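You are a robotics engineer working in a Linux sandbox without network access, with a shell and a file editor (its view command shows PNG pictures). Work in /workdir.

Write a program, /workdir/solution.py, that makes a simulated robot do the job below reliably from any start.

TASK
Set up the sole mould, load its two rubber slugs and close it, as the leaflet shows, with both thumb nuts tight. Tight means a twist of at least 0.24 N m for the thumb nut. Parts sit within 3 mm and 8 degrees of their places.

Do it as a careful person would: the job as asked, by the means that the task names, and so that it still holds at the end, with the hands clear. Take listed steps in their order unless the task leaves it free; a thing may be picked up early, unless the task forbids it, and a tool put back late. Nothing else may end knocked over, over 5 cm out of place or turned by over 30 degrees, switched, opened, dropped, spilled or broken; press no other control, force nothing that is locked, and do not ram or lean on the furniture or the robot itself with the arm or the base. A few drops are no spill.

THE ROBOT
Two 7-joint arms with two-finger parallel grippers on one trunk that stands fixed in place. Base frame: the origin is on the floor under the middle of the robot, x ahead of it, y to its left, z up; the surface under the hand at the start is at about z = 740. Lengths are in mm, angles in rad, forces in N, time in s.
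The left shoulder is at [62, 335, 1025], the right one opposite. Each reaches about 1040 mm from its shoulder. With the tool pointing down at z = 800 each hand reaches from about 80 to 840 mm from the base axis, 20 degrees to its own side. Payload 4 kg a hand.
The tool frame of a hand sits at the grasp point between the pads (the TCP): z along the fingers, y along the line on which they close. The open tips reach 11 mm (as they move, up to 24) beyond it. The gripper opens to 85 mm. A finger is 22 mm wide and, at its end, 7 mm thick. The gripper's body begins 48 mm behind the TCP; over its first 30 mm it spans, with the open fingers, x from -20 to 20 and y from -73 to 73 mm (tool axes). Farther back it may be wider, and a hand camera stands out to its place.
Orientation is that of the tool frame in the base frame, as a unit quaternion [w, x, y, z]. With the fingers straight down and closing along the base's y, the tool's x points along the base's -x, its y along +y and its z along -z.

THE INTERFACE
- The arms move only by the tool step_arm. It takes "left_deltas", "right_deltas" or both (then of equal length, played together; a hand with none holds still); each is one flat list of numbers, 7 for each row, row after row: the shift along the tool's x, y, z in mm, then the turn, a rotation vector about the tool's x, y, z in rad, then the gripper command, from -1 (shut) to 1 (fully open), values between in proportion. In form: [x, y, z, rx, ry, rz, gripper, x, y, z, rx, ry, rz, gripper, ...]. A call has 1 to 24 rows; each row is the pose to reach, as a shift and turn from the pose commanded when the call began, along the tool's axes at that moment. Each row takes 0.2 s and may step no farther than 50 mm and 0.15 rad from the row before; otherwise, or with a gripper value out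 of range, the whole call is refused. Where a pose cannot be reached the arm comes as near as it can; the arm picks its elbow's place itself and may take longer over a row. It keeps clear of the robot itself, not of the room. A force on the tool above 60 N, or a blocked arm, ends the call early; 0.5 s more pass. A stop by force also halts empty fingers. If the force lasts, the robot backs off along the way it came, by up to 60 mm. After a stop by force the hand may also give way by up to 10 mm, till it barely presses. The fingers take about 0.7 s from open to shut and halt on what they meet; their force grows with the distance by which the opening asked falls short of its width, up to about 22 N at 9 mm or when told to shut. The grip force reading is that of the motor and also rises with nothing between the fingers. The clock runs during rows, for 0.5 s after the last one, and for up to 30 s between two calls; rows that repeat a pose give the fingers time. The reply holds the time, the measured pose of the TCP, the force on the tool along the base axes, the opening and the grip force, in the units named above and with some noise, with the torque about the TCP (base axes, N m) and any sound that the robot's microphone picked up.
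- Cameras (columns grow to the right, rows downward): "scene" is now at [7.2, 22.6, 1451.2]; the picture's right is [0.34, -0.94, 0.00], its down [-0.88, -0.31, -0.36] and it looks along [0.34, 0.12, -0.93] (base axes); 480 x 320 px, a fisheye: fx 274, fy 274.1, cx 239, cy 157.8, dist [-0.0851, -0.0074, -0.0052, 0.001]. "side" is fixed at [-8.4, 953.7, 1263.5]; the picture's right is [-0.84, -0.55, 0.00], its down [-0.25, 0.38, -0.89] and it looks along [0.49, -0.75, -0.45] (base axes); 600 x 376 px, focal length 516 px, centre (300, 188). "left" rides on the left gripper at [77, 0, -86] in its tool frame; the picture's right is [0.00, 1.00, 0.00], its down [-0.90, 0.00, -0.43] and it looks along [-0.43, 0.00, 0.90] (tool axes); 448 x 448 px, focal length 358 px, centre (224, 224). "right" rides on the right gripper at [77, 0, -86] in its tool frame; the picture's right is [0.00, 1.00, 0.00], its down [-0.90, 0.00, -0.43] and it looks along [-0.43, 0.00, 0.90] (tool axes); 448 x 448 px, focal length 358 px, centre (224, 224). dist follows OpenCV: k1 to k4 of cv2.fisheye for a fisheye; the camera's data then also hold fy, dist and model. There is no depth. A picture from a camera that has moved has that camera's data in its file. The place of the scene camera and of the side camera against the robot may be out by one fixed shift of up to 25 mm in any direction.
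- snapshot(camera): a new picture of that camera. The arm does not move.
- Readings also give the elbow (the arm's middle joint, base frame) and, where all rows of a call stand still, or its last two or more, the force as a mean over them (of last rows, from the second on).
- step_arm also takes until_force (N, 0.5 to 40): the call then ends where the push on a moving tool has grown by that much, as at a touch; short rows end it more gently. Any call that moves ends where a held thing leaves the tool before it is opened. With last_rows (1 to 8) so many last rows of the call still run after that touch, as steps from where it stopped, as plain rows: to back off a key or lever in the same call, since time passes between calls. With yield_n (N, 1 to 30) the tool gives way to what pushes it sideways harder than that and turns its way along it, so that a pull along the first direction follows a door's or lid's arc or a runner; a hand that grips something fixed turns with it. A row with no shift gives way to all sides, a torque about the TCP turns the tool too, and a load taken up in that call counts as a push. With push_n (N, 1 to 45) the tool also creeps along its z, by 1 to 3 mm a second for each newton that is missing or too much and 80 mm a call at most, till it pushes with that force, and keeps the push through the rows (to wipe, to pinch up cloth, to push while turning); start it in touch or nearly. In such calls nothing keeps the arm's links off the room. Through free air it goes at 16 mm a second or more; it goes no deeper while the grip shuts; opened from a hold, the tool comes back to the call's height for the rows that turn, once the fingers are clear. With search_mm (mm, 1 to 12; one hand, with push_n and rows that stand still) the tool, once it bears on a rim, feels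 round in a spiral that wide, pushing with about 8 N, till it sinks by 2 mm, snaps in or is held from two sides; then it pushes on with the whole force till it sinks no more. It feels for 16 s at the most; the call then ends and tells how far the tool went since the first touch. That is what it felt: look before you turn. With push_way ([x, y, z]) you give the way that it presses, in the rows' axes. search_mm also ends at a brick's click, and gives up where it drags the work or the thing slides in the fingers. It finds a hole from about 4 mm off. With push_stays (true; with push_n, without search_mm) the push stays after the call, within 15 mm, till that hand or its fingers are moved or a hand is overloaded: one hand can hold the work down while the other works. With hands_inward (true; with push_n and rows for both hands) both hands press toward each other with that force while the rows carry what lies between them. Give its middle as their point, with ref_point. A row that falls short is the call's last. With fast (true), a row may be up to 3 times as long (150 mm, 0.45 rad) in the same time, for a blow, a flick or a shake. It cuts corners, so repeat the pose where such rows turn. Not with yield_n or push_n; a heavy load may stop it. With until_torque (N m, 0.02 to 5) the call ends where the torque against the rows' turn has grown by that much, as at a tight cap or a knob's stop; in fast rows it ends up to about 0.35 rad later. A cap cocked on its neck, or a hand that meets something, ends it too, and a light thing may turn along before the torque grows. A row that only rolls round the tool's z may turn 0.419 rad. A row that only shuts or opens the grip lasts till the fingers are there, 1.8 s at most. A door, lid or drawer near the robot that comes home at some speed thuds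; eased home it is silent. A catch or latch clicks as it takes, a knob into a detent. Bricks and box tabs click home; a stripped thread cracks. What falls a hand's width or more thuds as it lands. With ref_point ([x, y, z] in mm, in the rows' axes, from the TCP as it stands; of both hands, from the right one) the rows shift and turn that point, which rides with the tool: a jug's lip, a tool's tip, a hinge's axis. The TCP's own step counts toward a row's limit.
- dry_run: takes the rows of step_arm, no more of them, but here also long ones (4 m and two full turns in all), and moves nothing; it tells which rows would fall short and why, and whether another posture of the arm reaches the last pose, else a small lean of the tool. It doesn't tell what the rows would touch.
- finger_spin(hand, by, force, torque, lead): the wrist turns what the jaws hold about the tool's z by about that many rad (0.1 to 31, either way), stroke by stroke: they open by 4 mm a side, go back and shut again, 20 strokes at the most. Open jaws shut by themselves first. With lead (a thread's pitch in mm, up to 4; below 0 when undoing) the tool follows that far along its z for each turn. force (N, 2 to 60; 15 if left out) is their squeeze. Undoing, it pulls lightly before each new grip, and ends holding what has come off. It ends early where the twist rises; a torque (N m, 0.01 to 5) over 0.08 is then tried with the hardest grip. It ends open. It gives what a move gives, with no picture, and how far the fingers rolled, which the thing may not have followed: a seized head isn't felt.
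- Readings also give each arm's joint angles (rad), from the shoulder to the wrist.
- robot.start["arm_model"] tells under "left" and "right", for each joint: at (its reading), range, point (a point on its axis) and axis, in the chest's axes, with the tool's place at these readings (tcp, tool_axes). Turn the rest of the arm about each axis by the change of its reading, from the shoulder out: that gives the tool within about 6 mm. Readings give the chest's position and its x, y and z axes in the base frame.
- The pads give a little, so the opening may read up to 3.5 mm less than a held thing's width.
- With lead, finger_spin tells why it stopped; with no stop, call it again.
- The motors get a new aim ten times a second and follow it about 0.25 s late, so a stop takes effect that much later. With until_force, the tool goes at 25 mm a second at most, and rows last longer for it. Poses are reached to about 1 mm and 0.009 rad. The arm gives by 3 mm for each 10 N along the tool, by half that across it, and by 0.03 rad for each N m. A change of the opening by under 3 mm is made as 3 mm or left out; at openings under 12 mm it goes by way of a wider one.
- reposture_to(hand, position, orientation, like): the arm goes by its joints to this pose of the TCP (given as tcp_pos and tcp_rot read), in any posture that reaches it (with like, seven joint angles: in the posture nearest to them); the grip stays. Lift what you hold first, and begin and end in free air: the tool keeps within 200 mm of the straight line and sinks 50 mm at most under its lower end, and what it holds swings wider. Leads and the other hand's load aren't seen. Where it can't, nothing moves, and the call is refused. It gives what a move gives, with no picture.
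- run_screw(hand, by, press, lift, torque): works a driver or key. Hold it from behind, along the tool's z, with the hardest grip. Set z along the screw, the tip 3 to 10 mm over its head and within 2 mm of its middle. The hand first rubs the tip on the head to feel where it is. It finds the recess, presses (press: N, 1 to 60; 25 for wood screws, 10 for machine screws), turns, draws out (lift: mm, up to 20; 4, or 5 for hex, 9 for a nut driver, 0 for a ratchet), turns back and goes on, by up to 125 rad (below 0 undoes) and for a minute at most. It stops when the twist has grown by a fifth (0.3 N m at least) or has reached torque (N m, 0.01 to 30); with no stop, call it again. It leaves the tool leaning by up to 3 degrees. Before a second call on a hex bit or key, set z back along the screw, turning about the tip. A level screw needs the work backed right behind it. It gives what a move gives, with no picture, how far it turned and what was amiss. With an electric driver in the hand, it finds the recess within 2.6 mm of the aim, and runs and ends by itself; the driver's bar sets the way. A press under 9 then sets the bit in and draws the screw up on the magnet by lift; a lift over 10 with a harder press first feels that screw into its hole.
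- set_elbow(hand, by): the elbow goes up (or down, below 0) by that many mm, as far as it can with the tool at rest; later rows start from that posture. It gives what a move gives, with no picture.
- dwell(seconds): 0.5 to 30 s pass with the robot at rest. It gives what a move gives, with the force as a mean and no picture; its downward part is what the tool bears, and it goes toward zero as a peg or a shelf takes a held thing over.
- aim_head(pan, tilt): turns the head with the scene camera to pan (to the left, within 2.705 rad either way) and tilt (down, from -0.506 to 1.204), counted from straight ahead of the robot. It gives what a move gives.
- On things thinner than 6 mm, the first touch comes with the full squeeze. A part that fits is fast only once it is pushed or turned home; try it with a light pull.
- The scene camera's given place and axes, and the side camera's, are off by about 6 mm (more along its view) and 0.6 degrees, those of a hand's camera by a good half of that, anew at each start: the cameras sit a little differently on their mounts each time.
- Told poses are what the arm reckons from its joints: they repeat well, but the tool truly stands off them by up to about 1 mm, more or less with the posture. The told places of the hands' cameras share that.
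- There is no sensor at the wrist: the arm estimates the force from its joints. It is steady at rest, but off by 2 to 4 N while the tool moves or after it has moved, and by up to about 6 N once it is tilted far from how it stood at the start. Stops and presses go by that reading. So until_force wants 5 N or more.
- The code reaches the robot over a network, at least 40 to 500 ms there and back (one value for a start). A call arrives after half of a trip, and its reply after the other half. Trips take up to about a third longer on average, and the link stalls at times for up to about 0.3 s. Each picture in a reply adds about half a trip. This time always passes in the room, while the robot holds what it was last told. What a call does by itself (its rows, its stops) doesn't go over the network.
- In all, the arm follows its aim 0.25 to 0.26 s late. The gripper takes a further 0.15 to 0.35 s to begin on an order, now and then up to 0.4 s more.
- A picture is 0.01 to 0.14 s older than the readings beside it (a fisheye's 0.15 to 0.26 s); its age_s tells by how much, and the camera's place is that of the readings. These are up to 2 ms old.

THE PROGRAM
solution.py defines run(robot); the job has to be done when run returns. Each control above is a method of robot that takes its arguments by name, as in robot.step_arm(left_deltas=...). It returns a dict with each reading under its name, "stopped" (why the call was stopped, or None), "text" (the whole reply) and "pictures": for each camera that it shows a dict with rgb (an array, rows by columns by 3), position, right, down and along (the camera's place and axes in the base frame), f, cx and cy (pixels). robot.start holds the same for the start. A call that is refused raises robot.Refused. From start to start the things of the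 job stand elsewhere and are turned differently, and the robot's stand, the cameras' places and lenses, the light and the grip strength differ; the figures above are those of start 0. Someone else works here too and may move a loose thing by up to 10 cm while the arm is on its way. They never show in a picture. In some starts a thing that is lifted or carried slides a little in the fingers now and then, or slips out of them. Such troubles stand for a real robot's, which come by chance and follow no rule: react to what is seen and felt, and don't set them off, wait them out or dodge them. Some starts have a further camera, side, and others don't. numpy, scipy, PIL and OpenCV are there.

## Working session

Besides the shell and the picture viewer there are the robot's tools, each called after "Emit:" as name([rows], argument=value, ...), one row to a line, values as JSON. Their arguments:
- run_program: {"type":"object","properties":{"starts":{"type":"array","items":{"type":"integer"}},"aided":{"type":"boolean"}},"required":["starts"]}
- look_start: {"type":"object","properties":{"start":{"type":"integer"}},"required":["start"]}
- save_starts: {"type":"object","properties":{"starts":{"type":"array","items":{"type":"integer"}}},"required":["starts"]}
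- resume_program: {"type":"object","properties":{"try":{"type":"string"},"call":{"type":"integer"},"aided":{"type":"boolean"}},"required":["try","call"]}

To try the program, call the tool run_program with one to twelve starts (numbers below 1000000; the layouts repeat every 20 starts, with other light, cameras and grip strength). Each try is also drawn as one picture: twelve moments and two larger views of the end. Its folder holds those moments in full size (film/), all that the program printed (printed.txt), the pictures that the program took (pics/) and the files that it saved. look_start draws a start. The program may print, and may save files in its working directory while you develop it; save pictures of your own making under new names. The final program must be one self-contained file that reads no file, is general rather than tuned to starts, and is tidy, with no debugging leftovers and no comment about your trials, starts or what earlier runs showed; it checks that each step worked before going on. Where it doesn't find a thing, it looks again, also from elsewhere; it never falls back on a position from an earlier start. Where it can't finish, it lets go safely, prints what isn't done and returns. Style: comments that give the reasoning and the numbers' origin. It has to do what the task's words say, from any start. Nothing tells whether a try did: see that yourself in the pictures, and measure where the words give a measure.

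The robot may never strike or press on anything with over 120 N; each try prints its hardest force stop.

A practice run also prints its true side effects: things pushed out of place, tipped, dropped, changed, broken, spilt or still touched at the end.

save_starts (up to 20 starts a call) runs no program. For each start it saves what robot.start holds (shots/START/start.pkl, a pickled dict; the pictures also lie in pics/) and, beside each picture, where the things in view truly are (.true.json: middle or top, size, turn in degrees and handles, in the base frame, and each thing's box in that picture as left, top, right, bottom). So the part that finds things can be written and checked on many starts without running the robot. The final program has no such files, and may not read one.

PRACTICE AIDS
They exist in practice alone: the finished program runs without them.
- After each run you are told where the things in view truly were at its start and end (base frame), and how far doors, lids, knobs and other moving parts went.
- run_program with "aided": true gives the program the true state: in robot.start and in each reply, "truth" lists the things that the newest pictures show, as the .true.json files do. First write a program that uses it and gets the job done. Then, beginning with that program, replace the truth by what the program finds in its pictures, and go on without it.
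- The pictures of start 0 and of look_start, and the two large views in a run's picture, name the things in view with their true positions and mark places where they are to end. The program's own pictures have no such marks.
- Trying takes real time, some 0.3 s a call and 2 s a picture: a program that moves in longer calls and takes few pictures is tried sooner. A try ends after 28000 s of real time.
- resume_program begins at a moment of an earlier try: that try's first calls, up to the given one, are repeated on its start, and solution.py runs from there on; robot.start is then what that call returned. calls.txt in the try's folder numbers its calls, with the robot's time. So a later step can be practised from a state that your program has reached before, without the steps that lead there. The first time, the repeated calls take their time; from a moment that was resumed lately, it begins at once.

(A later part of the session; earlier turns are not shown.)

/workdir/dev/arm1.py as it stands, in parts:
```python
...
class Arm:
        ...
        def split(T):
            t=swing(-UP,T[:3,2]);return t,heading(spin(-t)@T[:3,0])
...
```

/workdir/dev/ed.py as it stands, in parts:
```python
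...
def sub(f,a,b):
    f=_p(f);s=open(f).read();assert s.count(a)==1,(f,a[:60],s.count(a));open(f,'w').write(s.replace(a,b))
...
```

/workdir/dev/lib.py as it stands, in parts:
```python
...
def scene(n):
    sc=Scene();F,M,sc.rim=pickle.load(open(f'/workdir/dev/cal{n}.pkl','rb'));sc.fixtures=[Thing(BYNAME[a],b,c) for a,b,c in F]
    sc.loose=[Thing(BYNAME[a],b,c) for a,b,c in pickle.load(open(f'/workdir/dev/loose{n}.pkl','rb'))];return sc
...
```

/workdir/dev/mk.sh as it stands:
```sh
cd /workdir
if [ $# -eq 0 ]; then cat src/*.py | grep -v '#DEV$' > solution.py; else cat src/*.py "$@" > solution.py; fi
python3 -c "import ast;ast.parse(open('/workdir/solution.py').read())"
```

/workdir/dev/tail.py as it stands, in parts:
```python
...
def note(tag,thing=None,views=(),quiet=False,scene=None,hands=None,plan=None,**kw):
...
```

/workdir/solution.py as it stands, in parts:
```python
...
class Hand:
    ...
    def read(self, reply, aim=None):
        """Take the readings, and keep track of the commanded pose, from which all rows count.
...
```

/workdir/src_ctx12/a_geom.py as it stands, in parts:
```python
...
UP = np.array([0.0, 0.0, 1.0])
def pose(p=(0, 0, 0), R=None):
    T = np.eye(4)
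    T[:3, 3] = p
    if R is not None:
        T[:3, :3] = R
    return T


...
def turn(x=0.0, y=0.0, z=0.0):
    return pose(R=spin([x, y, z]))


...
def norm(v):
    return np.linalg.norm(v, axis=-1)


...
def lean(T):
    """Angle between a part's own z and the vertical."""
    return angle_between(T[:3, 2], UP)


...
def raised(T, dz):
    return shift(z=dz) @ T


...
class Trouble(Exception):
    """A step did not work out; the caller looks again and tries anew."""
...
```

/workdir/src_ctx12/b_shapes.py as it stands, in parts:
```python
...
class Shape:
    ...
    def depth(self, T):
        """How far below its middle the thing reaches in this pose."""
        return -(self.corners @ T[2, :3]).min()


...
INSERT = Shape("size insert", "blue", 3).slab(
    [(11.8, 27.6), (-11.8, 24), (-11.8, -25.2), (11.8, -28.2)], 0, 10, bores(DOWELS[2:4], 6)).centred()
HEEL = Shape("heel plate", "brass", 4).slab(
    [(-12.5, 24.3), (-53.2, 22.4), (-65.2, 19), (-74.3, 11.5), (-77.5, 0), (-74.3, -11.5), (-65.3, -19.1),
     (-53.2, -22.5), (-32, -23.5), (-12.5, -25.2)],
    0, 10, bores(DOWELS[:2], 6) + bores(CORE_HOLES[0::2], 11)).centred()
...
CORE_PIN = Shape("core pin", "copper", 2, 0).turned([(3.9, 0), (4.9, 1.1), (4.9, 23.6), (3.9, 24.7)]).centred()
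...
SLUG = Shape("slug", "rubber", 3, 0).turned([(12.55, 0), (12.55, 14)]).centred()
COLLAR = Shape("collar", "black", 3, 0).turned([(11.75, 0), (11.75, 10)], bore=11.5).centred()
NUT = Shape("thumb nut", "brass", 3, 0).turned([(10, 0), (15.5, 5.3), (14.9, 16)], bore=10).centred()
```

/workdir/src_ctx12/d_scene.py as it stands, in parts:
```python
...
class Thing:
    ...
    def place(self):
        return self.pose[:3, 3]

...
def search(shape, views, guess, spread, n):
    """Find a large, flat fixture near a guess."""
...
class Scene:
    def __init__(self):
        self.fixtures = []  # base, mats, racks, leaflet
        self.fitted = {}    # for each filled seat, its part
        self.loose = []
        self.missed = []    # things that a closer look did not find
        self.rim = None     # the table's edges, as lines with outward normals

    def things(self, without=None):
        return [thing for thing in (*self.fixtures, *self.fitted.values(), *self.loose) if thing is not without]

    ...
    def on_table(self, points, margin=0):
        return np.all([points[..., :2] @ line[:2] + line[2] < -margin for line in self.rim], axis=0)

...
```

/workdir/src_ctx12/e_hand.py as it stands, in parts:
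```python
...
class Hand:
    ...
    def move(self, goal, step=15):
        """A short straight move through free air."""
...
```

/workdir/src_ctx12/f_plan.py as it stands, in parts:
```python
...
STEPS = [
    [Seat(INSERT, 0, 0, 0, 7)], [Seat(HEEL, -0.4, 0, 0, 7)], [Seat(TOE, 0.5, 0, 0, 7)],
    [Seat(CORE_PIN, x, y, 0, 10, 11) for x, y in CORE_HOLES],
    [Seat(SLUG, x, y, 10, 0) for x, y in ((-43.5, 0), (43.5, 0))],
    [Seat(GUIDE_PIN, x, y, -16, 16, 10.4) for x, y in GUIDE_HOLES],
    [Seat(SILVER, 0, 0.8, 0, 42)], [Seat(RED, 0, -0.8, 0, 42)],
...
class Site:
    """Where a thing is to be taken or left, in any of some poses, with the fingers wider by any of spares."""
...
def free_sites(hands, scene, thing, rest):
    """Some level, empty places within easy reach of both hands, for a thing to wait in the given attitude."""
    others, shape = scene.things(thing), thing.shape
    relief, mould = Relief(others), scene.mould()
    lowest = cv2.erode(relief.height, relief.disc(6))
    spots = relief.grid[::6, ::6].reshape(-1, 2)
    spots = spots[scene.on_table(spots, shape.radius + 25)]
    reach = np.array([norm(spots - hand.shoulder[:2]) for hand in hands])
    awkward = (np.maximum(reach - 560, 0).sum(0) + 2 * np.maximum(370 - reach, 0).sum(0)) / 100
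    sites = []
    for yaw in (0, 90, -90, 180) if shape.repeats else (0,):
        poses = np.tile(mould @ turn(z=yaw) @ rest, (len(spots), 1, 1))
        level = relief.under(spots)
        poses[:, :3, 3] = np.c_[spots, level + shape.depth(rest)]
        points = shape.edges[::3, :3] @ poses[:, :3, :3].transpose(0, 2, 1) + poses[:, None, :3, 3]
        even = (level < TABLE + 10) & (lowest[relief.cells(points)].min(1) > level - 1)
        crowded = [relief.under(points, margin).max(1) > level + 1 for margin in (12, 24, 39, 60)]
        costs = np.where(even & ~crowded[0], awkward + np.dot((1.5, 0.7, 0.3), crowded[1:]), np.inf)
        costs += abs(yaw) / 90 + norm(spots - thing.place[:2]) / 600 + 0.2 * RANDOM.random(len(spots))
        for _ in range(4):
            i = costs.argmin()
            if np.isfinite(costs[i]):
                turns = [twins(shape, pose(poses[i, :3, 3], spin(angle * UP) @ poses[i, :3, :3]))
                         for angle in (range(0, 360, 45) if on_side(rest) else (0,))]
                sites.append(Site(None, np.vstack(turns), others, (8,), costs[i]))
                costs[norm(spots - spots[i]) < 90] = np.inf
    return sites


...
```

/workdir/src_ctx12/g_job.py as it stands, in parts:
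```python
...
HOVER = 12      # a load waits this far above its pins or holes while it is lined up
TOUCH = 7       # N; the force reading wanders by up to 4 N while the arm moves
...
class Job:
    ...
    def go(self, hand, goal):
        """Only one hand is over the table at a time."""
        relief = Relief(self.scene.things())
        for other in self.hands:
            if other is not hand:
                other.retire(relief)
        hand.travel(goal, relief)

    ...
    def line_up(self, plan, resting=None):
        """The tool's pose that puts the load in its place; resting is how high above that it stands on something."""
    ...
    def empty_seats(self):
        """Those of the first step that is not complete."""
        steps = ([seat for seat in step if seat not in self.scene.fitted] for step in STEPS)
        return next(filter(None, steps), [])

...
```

```bash
cd /workdir; python3 - <<'E'
import cv2,numpy as np
n=['026','028','030','033','017','019','021','024','008','010','012','015']
ims=[cv2.rotate(cv2.imread(f'/workdir/runs/003_start0/pics/{k}_left.png'),cv2.ROTATE_180) for k in n]
cv2.imwrite('/workdir/dev/o.png',np.vstack([np.hstack(ims[i:i+4]) for i in (0,4,8)]))
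E
```

```text
(no output)
```

View /workdir/dev/o.png

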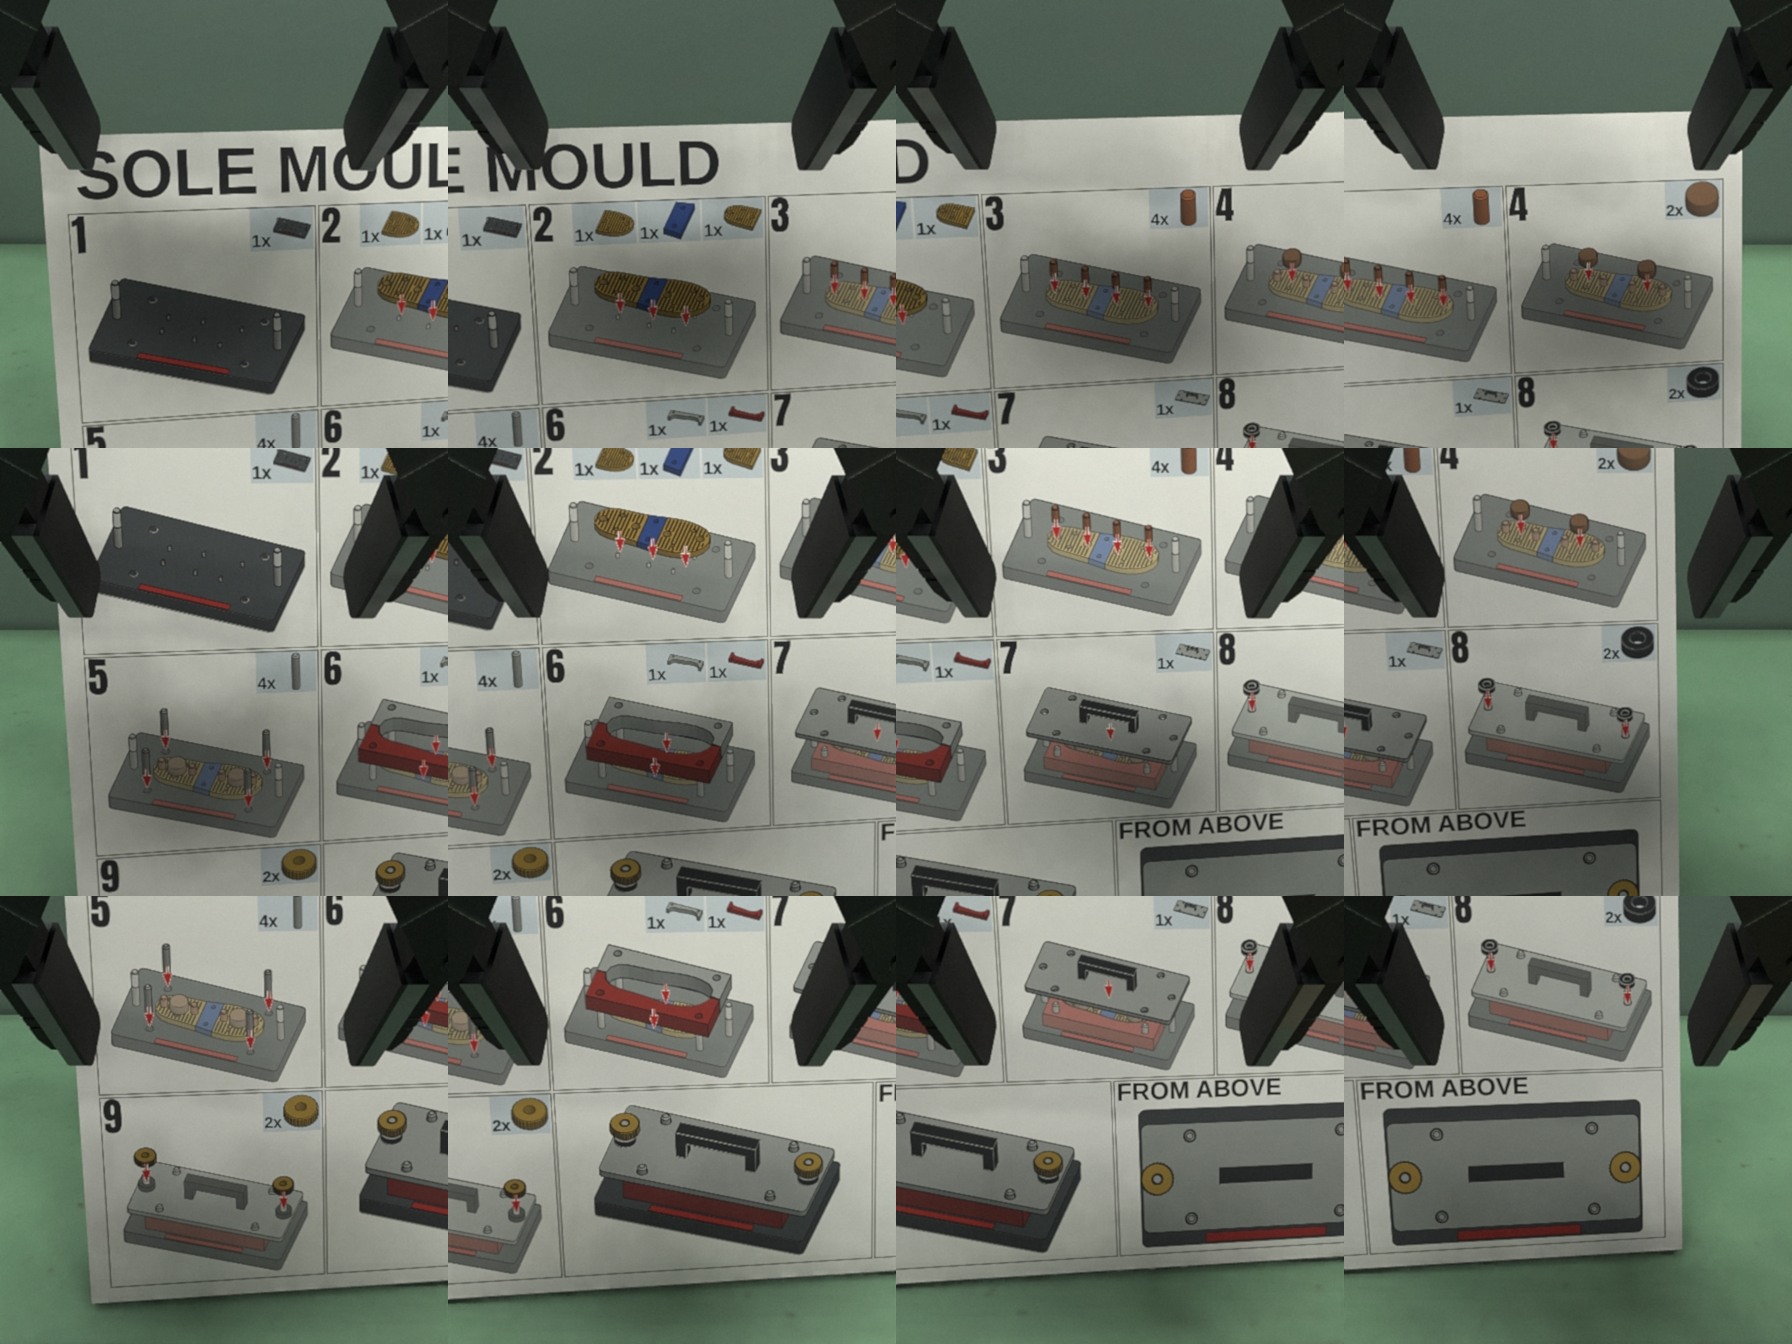

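```bash
cd /workdir; python3 - <<'E'
import cv2,numpy as np
def get(k,x0,y0,x1,y1,s=4.2):
    im=cv2.rotate(cv2.imread(f'/workdir/runs/003_start0/pics/{k}_left.png'),cv2.ROTATE_180)[y0:y1,x0:x1].astype(float)
    im=np.clip(im/np.percentile(im,99)*255,0,255).astype(np.uint8)
    return cv2.resize(im,None,fx=s,fy=s,interpolation=cv2.INTER_LANCZOS4)
a=get('024',100,35,310,170);b=get('019',95,35,305,170)
c=get('008',100,50,310,185);d=get('021',100,40,310,175)
cv2.imwrite('/workdir/dev/o.png',np.vstack([np.hstack([a,d]),np.hstack([c,b])]))
E
```

```text
(no output)
```

View /workdir/dev/o.png

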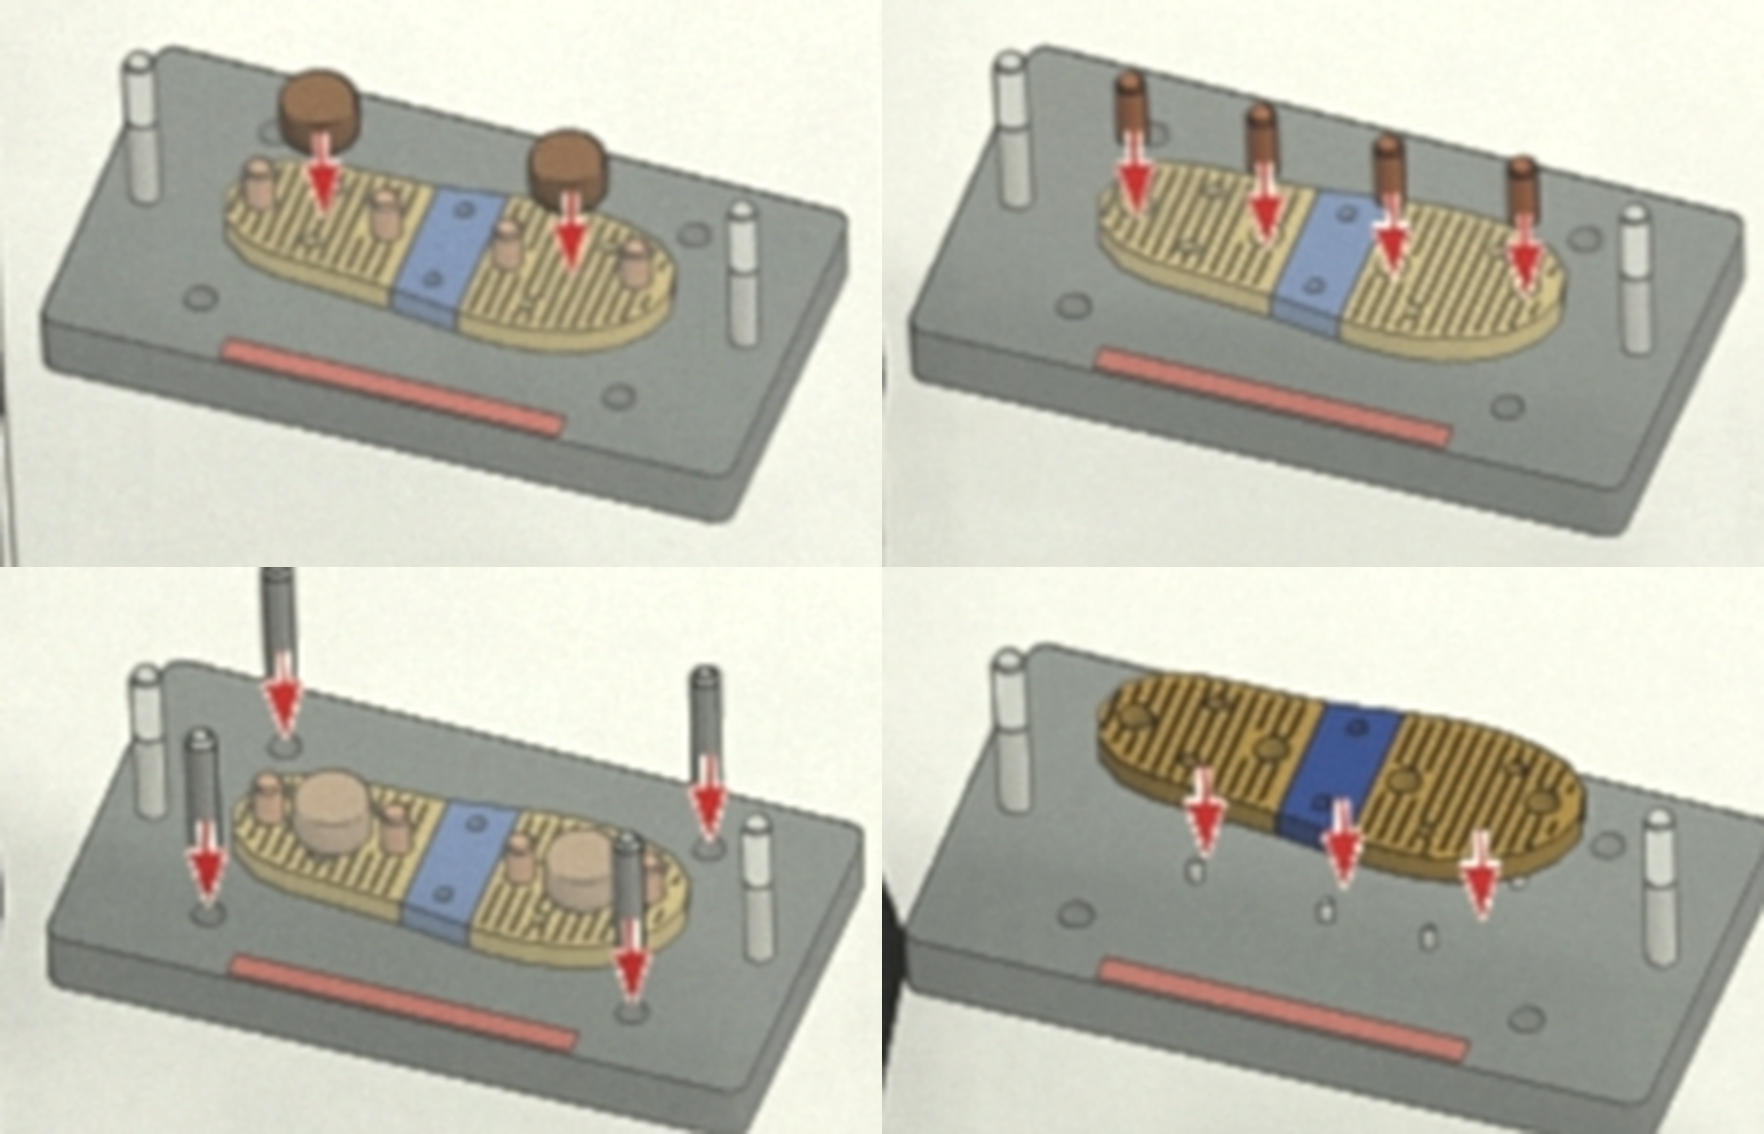

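```bash
cd /workdir; cp solution.py dev/solution_run028.py; grep -n "def deliver" -A 22 src/g_job.py | cut -c1-170; python3 - <<'E'
exec(open('/workdir/dev/ed.py').read())
import inspect
print(open('/workdir/dev/ed.py').read()[:600])
E
```

```text
259:    def deliver(self, plan):
260-        """Carry the load to its place, lower it until it stands there, and let go."""
261-        hand, shape, entry = plan.hand, plan.thing.shape, plan.seat.entry if plan.seat else 0
262-        self.go(hand, raised(plan.leave, entry + HOVER))
263-        goal, force = self.line_up(plan), TOUCH
264-        hand.move(raised(goal, entry + HOVER - 3))
265-        foot = shape.corners[shape.corners[:, 2] < 1.5 - shape.size[2] / 2]
266-        for attempt in range(8):
267-            if hand.pose[2, 3] < goal[2, 3] + entry + 3 or not hand.sink(raised(goal, entry + 3), TOUCH):
268-                note('near', err=hand.pose[:3, 3] - goal[:3, 3] - (entry + 3) * UP)  #DEV
269-                hand.aim = hand.pose  # so the next rows make up for what joint friction has left
270-                hand.sink(raised(goal, -4), force, (4, entry + 4))
271-                if plan.seat and plan.seat.hole and 4 < hand.pose[2, 3] - goal[2, 3] < entry - 1.2:
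272-                    note('binds', err=hand.pose[:3, 3] - goal[:3, 3], force=hand.force)  #DEV
273-                    hand.sink(raised(goal, -3), 2 * TOUCH, (3,))  # a pin is apt to bind just inside its hole
274-            short = hand.pose[2, 3] - goal[2, 3]
275-            note('down', err=hand.pose[:3, 3] - goal[:3, 3], force=hand.force, width=hand.width)  #DEV
276-            # A slug has no hole, so it is in place unless the touch shows that it has slid in the fingers.
277-            if not plan.seat or (short < 2 and (entry or short > -1.2 or attempt)):
278-                break
279-            # What a small part stands on tells its height, which one picture alone does not.
280-            stands = not shape.repeats and (-1.2 < short - entry < 2.5 or not entry)
281-            goal = self.line_up(plan, entry if stands else None)
import os
def _p(f): return next(p for p in('/workdir/'+f,'/workdir/src/'+f) if os.path.exists(p))
def sub(f,a,b):
    f=_p(f);s=open(f).read();assert s.count(a)==1,(f,a[:60],s.count(a));open(f,'w').write(s.replace(a,b))
def between(f,a,b,new):
    """replace from the start of a up to the start of b"""
    f=_p(f);s=open(f).read();assert s.count(a)==1,(f,a,s.count(a));i=s.index(a);j=s.index(b,i+1) if b else len(s);open(f,'w').write(s[:i]+new+s[j:])
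```

```bash
cd /workdir; python3 - <<'E'
import glob,re,collections
import numpy as np
out=collections.defaultdict(list)
for f in sorted(glob.glob('runs/02[3-7]_start*/log.txt')):
    rel=None
    for l in open(f):
        if 'RELAY' in l: rel=' '.join(l.split()[4:6])
        elif ' seat[' in l: rel=None
        m=re.search(r' down err=\[(\S+) (\S+) (\S+)\]',l)
        if m and rel: out[rel.split()[0]].append(round(float(m[3]),1))
for k,v in out.items(): print(k,len(v),np.round(np.percentile(v,(0,10,50,90)),1),sorted(v)[-5:])
E
grep -n "note('" src/g_job.py | cut -c1-140 | head -30
```

```text
core 24 [-0.7 -0.4  0.   0.4] [0.3, 0.4, 0.4, 0.8, 0.8]
guide 5 [-0.2 -0.2 -0.1  0.3] [-0.2, -0.1, -0.1, 0.2, 0.3]
red 3 [-1.1 -1.  -0.8 -0.6] [-1.1, -0.8, -0.5]
silver 1 [-0.8 -0.8 -0.8 -0.8] [-0.8]
toe 3 [-0.3 -0.2  0.  -0. ] [-0.3, -0.0, -0.0]
heel 3 [-0.5 -0.4  0.  -0. ] [-0.5, -0.0, -0.0]
thumb 1 [-0.3 -0.3 -0.3 -0.3] [-0.3]
83:        note('survey', scene=scene, hands=self.hands)  #DEV
133:        note('measure', Thing(shape, T, sure), views=views, joint=found.score, moved=T[:3, 3] - thing.place)  #DEV
156:        note('mould', Thing(BASE, T, found / max(seen.sum(), 1)), views=views, n=seen.sum(), off=offsets(T[None], base[None])[0][[0, 1, 
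179:        note('load', Thing(shape, T, max(firm_outline, slid_outline)), views=[view], rated=[f[1] for f in fits], off=(offsets(T[None], (
203:            note('plan', plan=plan)  #DEV
221:        note('grasp', Thing(shape, plan.lying), short=short, width=hand.width, want=plan.grip.width, force=hand.force)  #DEV
268:                note('near', err=hand.pose[:3, 3] - goal[:3, 3] - (entry + 3) * UP)  #DEV
272:                    note('binds', err=hand.pose[:3, 3] - goal[:3, 3], force=hand.force)  #DEV
275:            note('down', err=hand.pose[:3, 3] - goal[:3, 3], force=hand.force, width=hand.width)  #DEV
284:            note('under', low=underside.min(), high=underside.max())  #DEV
328:            note('unseen', Thing(shape, T, score(*ratings)), views=views, ratings=ratings)  #DEV
333:        note('seated', Thing(shape, T, score(*ratings)), views=views, off=off[:3, 3], turn=rotvec(off[:3, :3]), ratings=ratings)  #DEV
360:        note('base', Thing(BASE, T, outline), views=views, moved=gap(T, base.pose))  #DEV
445:        note('spin', rolled=rolled, strokes=reply["strokes"], stopped=stopped[-22:], sunk=height - hand.pose[2, 3], xy=hand.pose[:2, 3] 
460:        note('nut', Thing(NUT, T, score(*ratings)), views=[view], off=T[:3, 3] - nut.place, z=T[2, 3] - 8 - self.scene.mould()[2, 3], li
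500:                note('TROUBLE', text=str(trouble))  #DEV
```

```bash
cd /workdir; python3 - <<'E'
exec(open('/workdir/dev/ed.py').read())
sub('g_job.py','''        self.go(hand, raised(plan.leave, entry + HOVER))
        goal, force = self.line_up(plan), TOUCH
        hand.move(raised(goal, entry + HOVER - 3))
''','''        # Outside the mould someone may have put a part in the way: it would be 10 to 26 mm high.
        height = entry + HOVER if plan.seat else 32
        self.go(hand, raised(plan.leave, height))
        goal, force = self.line_up(plan), TOUCH
        hand.move(raised(goal, height - 3))
''')
sub('g_job.py','''            # A slug has no hole, so it is in place unless''','''            if not plan.seat and short > 7 and len(self.scene.occupied) < 4:  # beyond that, the grip is to blame
                self.scene.occupied.append(goal[:2, 3])
                raise Trouble(f"something is in the way of the {shape.name}")
            # A slug has no hole, so it is in place unless''')
sub('d_scene.py','''        self.rim = None     # the table's edges''','''        self.occupied = []  # spots that should have been empty, but where a load met something
        self.rim = None     # the table's edges''')
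sub('f_plan.py','''    spots = spots[scene.on_table(spots, shape.radius + 25)]
''','''    spots = spots[scene.on_table(spots, shape.radius + 25)]
    for spot in scene.occupied:
        spots = spots[norm(spots - spot) > shape.radius + 70]
''')
E
cat dev/inject.py | cut -c1-220; cat dev/mode_l.py dev/mode_b.py | cut -c1-220
```

```text
_play=Hand.play;INJ={'n':0,'seen':None,'rng':None}
def play(h,poses,**kw):
    if h.load and len(poses)>9 and not kw and INJ['seen'] is not h.load:
        if INJ['rng'] is None: INJ['rng']=np.random.default_rng(int(np.asarray(REC.start['pictures']['left']['rgb']).sum()))
        r=INJ['rng'];INJ['seen']=h.load;s=h.load.shape;p,m=ODDS.get(s,(0,0))
        if INJ.get(s,0)<m and r.random()<p:
            INJ[s]=INJ.get(s,0)+1;k=int(r.integers(2,len(poses)-4));o=h.opening;load=h.load
            _play(h,poses[:k]);note('INJECT',what=load.shape.name,at=h.pose[:3,3],k=k,of=len(poses))
            h.load=None;h.opening=h.span+7;_play(h,poses[k:k+3]);h.opening=o;_play(h,[h.aim]);_play(h,[h.aim]);h.load=load
            if h.width<h.span-5: raise Dropped(f"the {load.shape.name} left the fingers")
            return False
    return _play(h,poses,**kw)
Hand.play=play
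_hunt=_Job.hunt;T0=time.time()
def hunt(s,shape):
    if s.vain_hunts or time.time()-T0>2700: raise Impossible('dev limit')
    return _hunt(s,shape)
_Job.hunt=hunt
_look=_Job.look;LOOKS={'n':0,'g':0}
def look(s,*a):
    n=len(s.scene.fitted)+len(s.turns);LOOKS['n']=LOOKS['n']+1 if n==LOOKS['g'] else 0;LOOKS['g']=n
    if LOOKS['n']>55: LOOKS['n']=0;raise Impossible('dev limit on looks')
    return _look(s,*a)
_Job.look=look
ODDS={CORE_PIN:(.2,1),SLUG:(.3,1),SILVER:(.45,1),RED:(.45,1),LID:(.45,1),COLLAR:(.4,1),NUT:(.4,1)}
ODDS={SILVER:(.7,2),RED:(.7,2),LID:(.8,3)}
STEPS[:]=STEPS[:9]
_Job.left_to_do=lambda s:s.empty_seats() and 'parts'
_fetch=_Job.fetch
def fetch(s,things,seats):
    p=_fetch(s,things,seats);h=p.hand;sh=p.thing.shape
    if sh in ON_BACK and ('back',sh) not in INJ:
        INJ['back',sh]=1
        if (int(np.asarray(REC.start['pictures']['left']['rgb']).sum())+(sh is RED))%2:
            held=h.pose@h.load.pose;T=raised(held,25)@blend(np.eye(4),ON_BACK[sh],.72)@inv(h.load.pose);top=raised(h.aim,25)
            if h.strain(T[None])[0]<1 and headroom(Relief(s.scene.things()),T[None],40,3)[0]>3:
                h.move(top);h.move(T);note('INJECT',what=sh.name,back=1);load,h.load=h.load,None;h.grip(60);h.move(raised(backed_off(h.aim,30),40));h.move(raised(top,60));h.load=load;h.grip(0) if 0 else None;h.span=200
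                raise Dropped('tipped')
    return p
_Job.fetch=fetch
```

```bash
cd /workdir; python3 - <<'E'
exec(open('/workdir/dev/ed.py').read())
sub('g_job.py','''            if not plan.seat and short > 7 and len(self.scene.occupied) < 4:  # beyond that, the grip is to blame
''','''            # An early touch at spot after spot would only mean that the load has slid; then it is let go.
            if not plan.seat and short > 7 and len(self.scene.occupied) < 4:
''')
E
cat > dev/mode_o.py <<'E'
STEPS[:]=STEPS[:5]
_Job.left_to_do=lambda s:s.empty_seats() and 'parts'
_fetch=_Job.fetch;_free=free_sites;OC={'spot':None,'hid':[]}
def free_sites(hands,scene,thing,rest):
    if OC['spot'] is None: return _free(hands,scene,thing,rest)
    return [Site(None,np.array([pose(OC['spot']+UP*thing.shape.depth(rest))@turn(z=a)@rest for a in range(0,360,30)]),scene.things(thing),(8,))]
def fetch(s,things,seats):
    sh=things[0].shape;s.scene.loose+=OC['hid'];OC['hid']=[]
    if sh in(INSERT,CORE_PIN,SLUG) and sh not in OC:
        OC[sh]=1;c=[t for t in s.scene.loose if t.shape in(NUT,COLLAR,CORE_PIN,SLUG,HEEL) and t.shape is not sh and lean(t.pose)<3 and t.bottom<750]
        t=min(c,key=lambda t:norm(t.place-things[0].place));s.scene.loose.remove(t);OC['hid']=[t];OC['spot']=np.r_[t.place[:2]+3,t.bottom];note('INJECT',what=t.shape.name,at=t.place)
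        try: return _fetch(s,things[:1],[])
        finally: OC['spot']=None
    return _fetch(s,things,seats)
_Job.fetch=fetch
E
sh dev/mk.sh dev/tail.py dev/mode_o.py; python3 dev/replay.py 027_start310 5
```

```text
71 138s survey [489.7 220.2 764.0] 1 1 1 1 1 1 2 2 3 4 4 fix[0.9 0.89 0.81 0.88 0.87 1.0 0.92]
71 138s INJECT what=core pin at=[520.0 -101.8 761.2]
72 172s END real=39.1 cpu=39.1
diverges at 73/644 step_arm
```

```bash
cd /workdir; sed -i 's/(NUT,COLLAR,CORE_PIN,SLUG,HEEL)/(NUT,COLLAR,SLUG,HEEL)/' dev/mode_o.py; sh dev/mk.sh dev/tail.py dev/mode_o.py
```

```text
(no output)
```

Emit:
run_program(starts=[262,263,264], aided=true)

```text
start 262: the program ran to its end; ended at 672 s after 338 calls; force stops 0; side effects: none; picture: runs/029_start262/film.png
truly, at the start (base frame, mm): guide pin middle [525.0, 26.0, 778.0], turned -90.0 degrees; guide pin middle [525.0, -38.0, 778.0], turned -90.0 degrees; guide pin middle [525.0, -102.0, 778.0], turned -90.0 degrees; guide pin middle [525.0, -166.0, 778.0], turned -90.0 degrees; core pin middle [534.0, 150.0, 752.0], turned -76.0 degrees; core pin middle [227.0, 29.0, 752.0], turned 92.0 degrees; core pin middle [470.0, -102.0, 761.0], turned -90.0 degrees; core pin middle [470.0, -166.0, 761.0], turned -90.0 degrees; heel tread plate middle [397.0, 15.0, 754.0], turned -90.0 degrees; size insert middle [398.0, -67.0, 754.0], turned -90.0 degrees; toe tread plate middle [398.0, -153.0, 754.0], turned -90.0 degrees; rubber slug middle [261.0, 223.0, 747.0], turned -23.0 degrees; rubber slug middle [311.0, 180.0, 747.0], turned -85.0 degrees; red cavity half middle [274.0, 406.0, 762.0], turned -100.0 degrees; silver cavity half middle [362.0, 512.0, 762.0], turned -92.0 degrees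; mould lid middle [494.0, 586.0, 777.0], turned -87.0 degrees
truly, at the end (base frame, mm): guide pin middle [525.0, 26.0, 778.0], turned -90.0 degrees; guide pin middle [525.0, -38.0, 778.0], turned -90.0 degrees; guide pin middle [525.0, -102.0, 778.0], turned -90.0 degrees; guide pin middle [525.0, -166.0, 778.0], turned -90.0 degrees; core pin middle [446.0, 155.0, 776.0], turned 75.0 degrees; core pin middle [440.0, 285.0, 776.0], turned 76.0 degrees; core pin middle [441.0, 199.0, 776.0], turned -90.0 degrees; core pin middle [441.0, 242.0, 776.0], turned -87.0 degrees; heel tread plate middle [440.0, 265.0, 769.0], turned -90.0 degrees; size insert middle [440.0, 220.0, 769.0], turned -90.0 degrees; toe tread plate middle [441.0, 175.0, 769.0], turned -90.0 degrees; rubber slug middle [440.0, 177.0, 781.0], turned -161.0 degrees; rubber slug middle [441.0, 263.0, 781.0], turned -125.0 degrees; red cavity half middle [274.0, 406.0, 762.0], turned -100.0 degrees; silver cavity half middle [362.0, 512.0, 762.0], turned -92.0 degrees; mould lid middle [494.0, 586.0, 777.0], turned -87.0 degrees
something is in the way of the size insert; trying again
something is in the way of the core pin; trying again
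something is in the way of the slug; trying again
The mould is loaded and closed, and both thumb nuts are tight.

start 263: the program ran to its end; ended at 684 s after 356 calls; force stops 0; side effects: none; picture: runs/029_start263/film.png
truly, at the start (base frame, mm): guide pin middle [575.0, -124.0, 778.0], turned -90.0 degrees; guide pin middle [575.0, -188.0, 778.0], turned -90.0 degrees; guide pin middle [575.0, -252.0, 778.0], turned -90.0 degrees; guide pin middle [575.0, -316.0, 778.0], turned -90.0 degrees; core pin middle [588.0, 36.0, 752.0], turned -86.0 degrees; core pin middle [520.0, -379.0, 752.0], turned -150.0 degrees; core pin middle [499.0, -291.0, 761.0], turned -47.0 degrees; core pin middle [520.0, -316.0, 761.0], turned -90.0 degrees; heel tread plate middle [448.0, -135.0, 754.0], turned -90.0 degrees; size insert middle [448.0, -217.0, 754.0], turned -90.0 degrees; toe tread plate middle [448.0, -303.0, 754.0], turned -90.0 degrees; rubber slug middle [588.0, -23.0, 747.0], turned -168.0 degrees; rubber slug middle [328.0, -271.0, 756.0], turned -23.0 degrees; red cavity half middle [324.0, 357.0, 762.0], turned -91.0 degrees; silver cavity half middle [409.0, 355.0, 762.0], turned -91.0 degrees; mould lid middle [556.0, 430.0, 777.0], turned -116.0 degrees
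truly, at the end (base frame, mm): guide pin middle [575.0, -124.0, 778.0], turned -90.0 degrees; guide pin middle [575.0, -188.0, 778.0], turned -90.0 degrees; guide pin middle [575.0, -252.0, 778.0], turned -90.0 degrees; guide pin middle [575.0, -316.0, 778.0], turned -90.0 degrees; core pin middle [490.0, 93.0, 776.0], turned -109.0 degrees; core pin middle [491.0, 49.0, 776.0], turned -142.0 degrees; core pin middle [495.0, 5.0, 776.0], turned -50.0 degrees; core pin middle [490.0, 136.0, 776.0], turned -113.0 degrees; heel tread plate middle [490.0, 116.0, 769.0], turned -90.0 degrees; size insert middle [489.0, 71.0, 769.0], turned -90.0 degrees; toe tread plate middle [491.0, 25.0, 769.0], turned -90.0 degrees; rubber slug middle [490.0, 27.0, 781.0], turned 157.0 degrees; rubber slug middle [491.0, 113.0, 781.0], turned 6.0 degrees; red cavity half middle [324.0, 357.0, 762.0], turned -91.0 degrees; silver cavity half middle [409.0, 355.0, 762.0], turned -91.0 degrees; mould lid middle [556.0, 430.0, 777.0], turned -116.0 degrees
something is in the way of the size insert; trying again
something is in the way of the core pin; trying again
something is in the way of the slug; trying again
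The mould is loaded and closed, and both thumb nuts are tight.

start 264: the program ran to its end; ended at 641 s after 330 calls; force stops 0; side effects: none; picture: runs/029_start264/film.png
truly, at the start (base frame, mm): guide pin middle [575.0, -74.0, 778.0], turned -90.0 degrees; guide pin middle [575.0, -138.0, 778.0], turned -90.0 degrees; guide pin middle [575.0, -202.0, 778.0], turned -90.0 degrees; guide pin middle [575.0, -266.0, 778.0], turned -90.0 degrees; core pin middle [761.0, -279.0, 752.0], turned -151.0 degrees; core pin middle [376.0, -287.0, 761.0], turned -96.0 degrees; core pin middle [540.0, -202.0, 761.0], turned -94.0 degrees; core pin middle [520.0, -266.0, 761.0], turned -90.0 degrees; heel tread plate middle [345.0, 168.0, 745.0], turned -76.0 degrees; size insert middle [435.0, -108.0, 754.0], turned 47.0 degrees; toe tread plate middle [448.0, -253.0, 754.0], turned -90.0 degrees; rubber slug middle [291.0, 52.0, 747.0], turned 130.0 degrees; rubber slug middle [360.0, -217.0, 756.0], turned -150.0 degrees; red cavity half middle [352.0, 484.0, 762.0], turned -91.0 degrees; silver cavity half middle [430.0, 396.0, 762.0], turned -89.0 degrees; mould lid middle [542.0, 399.0, 778.0], turned -89.0 degrees
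truly, at the end (base frame, mm): guide pin middle [575.0, -74.0, 778.0], turned -90.0 degrees; guide pin middle [575.0, -138.0, 778.0], turned -90.0 degrees; guide pin middle [575.0, -202.0, 778.0], turned -90.0 degrees; guide pin middle [575.0, -266.0, 778.0], turned -90.0 degrees; core pin middle [490.0, 186.0, 776.0], turned -128.0 degrees; core pin middle [495.0, 55.0, 776.0], turned -130.0 degrees; core pin middle [490.0, 142.0, 776.0], turned -97.0 degrees; core pin middle [489.0, 100.0, 776.0], turned -87.0 degrees; heel tread plate middle [490.0, 165.0, 769.0], turned -90.0 degrees; size insert middle [489.0, 120.0, 769.0], turned -90.0 degrees; toe tread plate middle [490.0, 75.0, 769.0], turned -90.0 degrees; rubber slug middle [490.0, 77.0, 781.0], turned 131.0 degrees; rubber slug middle [490.0, 163.0, 781.0], turned 122.0 degrees; red cavity half middle [352.0, 484.0, 762.0], turned -91.0 degrees; silver cavity half middle [430.0, 396.0, 762.0], turned -89.0 degrees; mould lid middle [542.0, 399.0, 778.0], turned -89.0 degrees
something is in the way of the size insert; trying again
something is in the way of the core pin; trying again
something is in the way of the slug; trying again
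The mould is loaded and closed, and both thumb nuts are tight.
```

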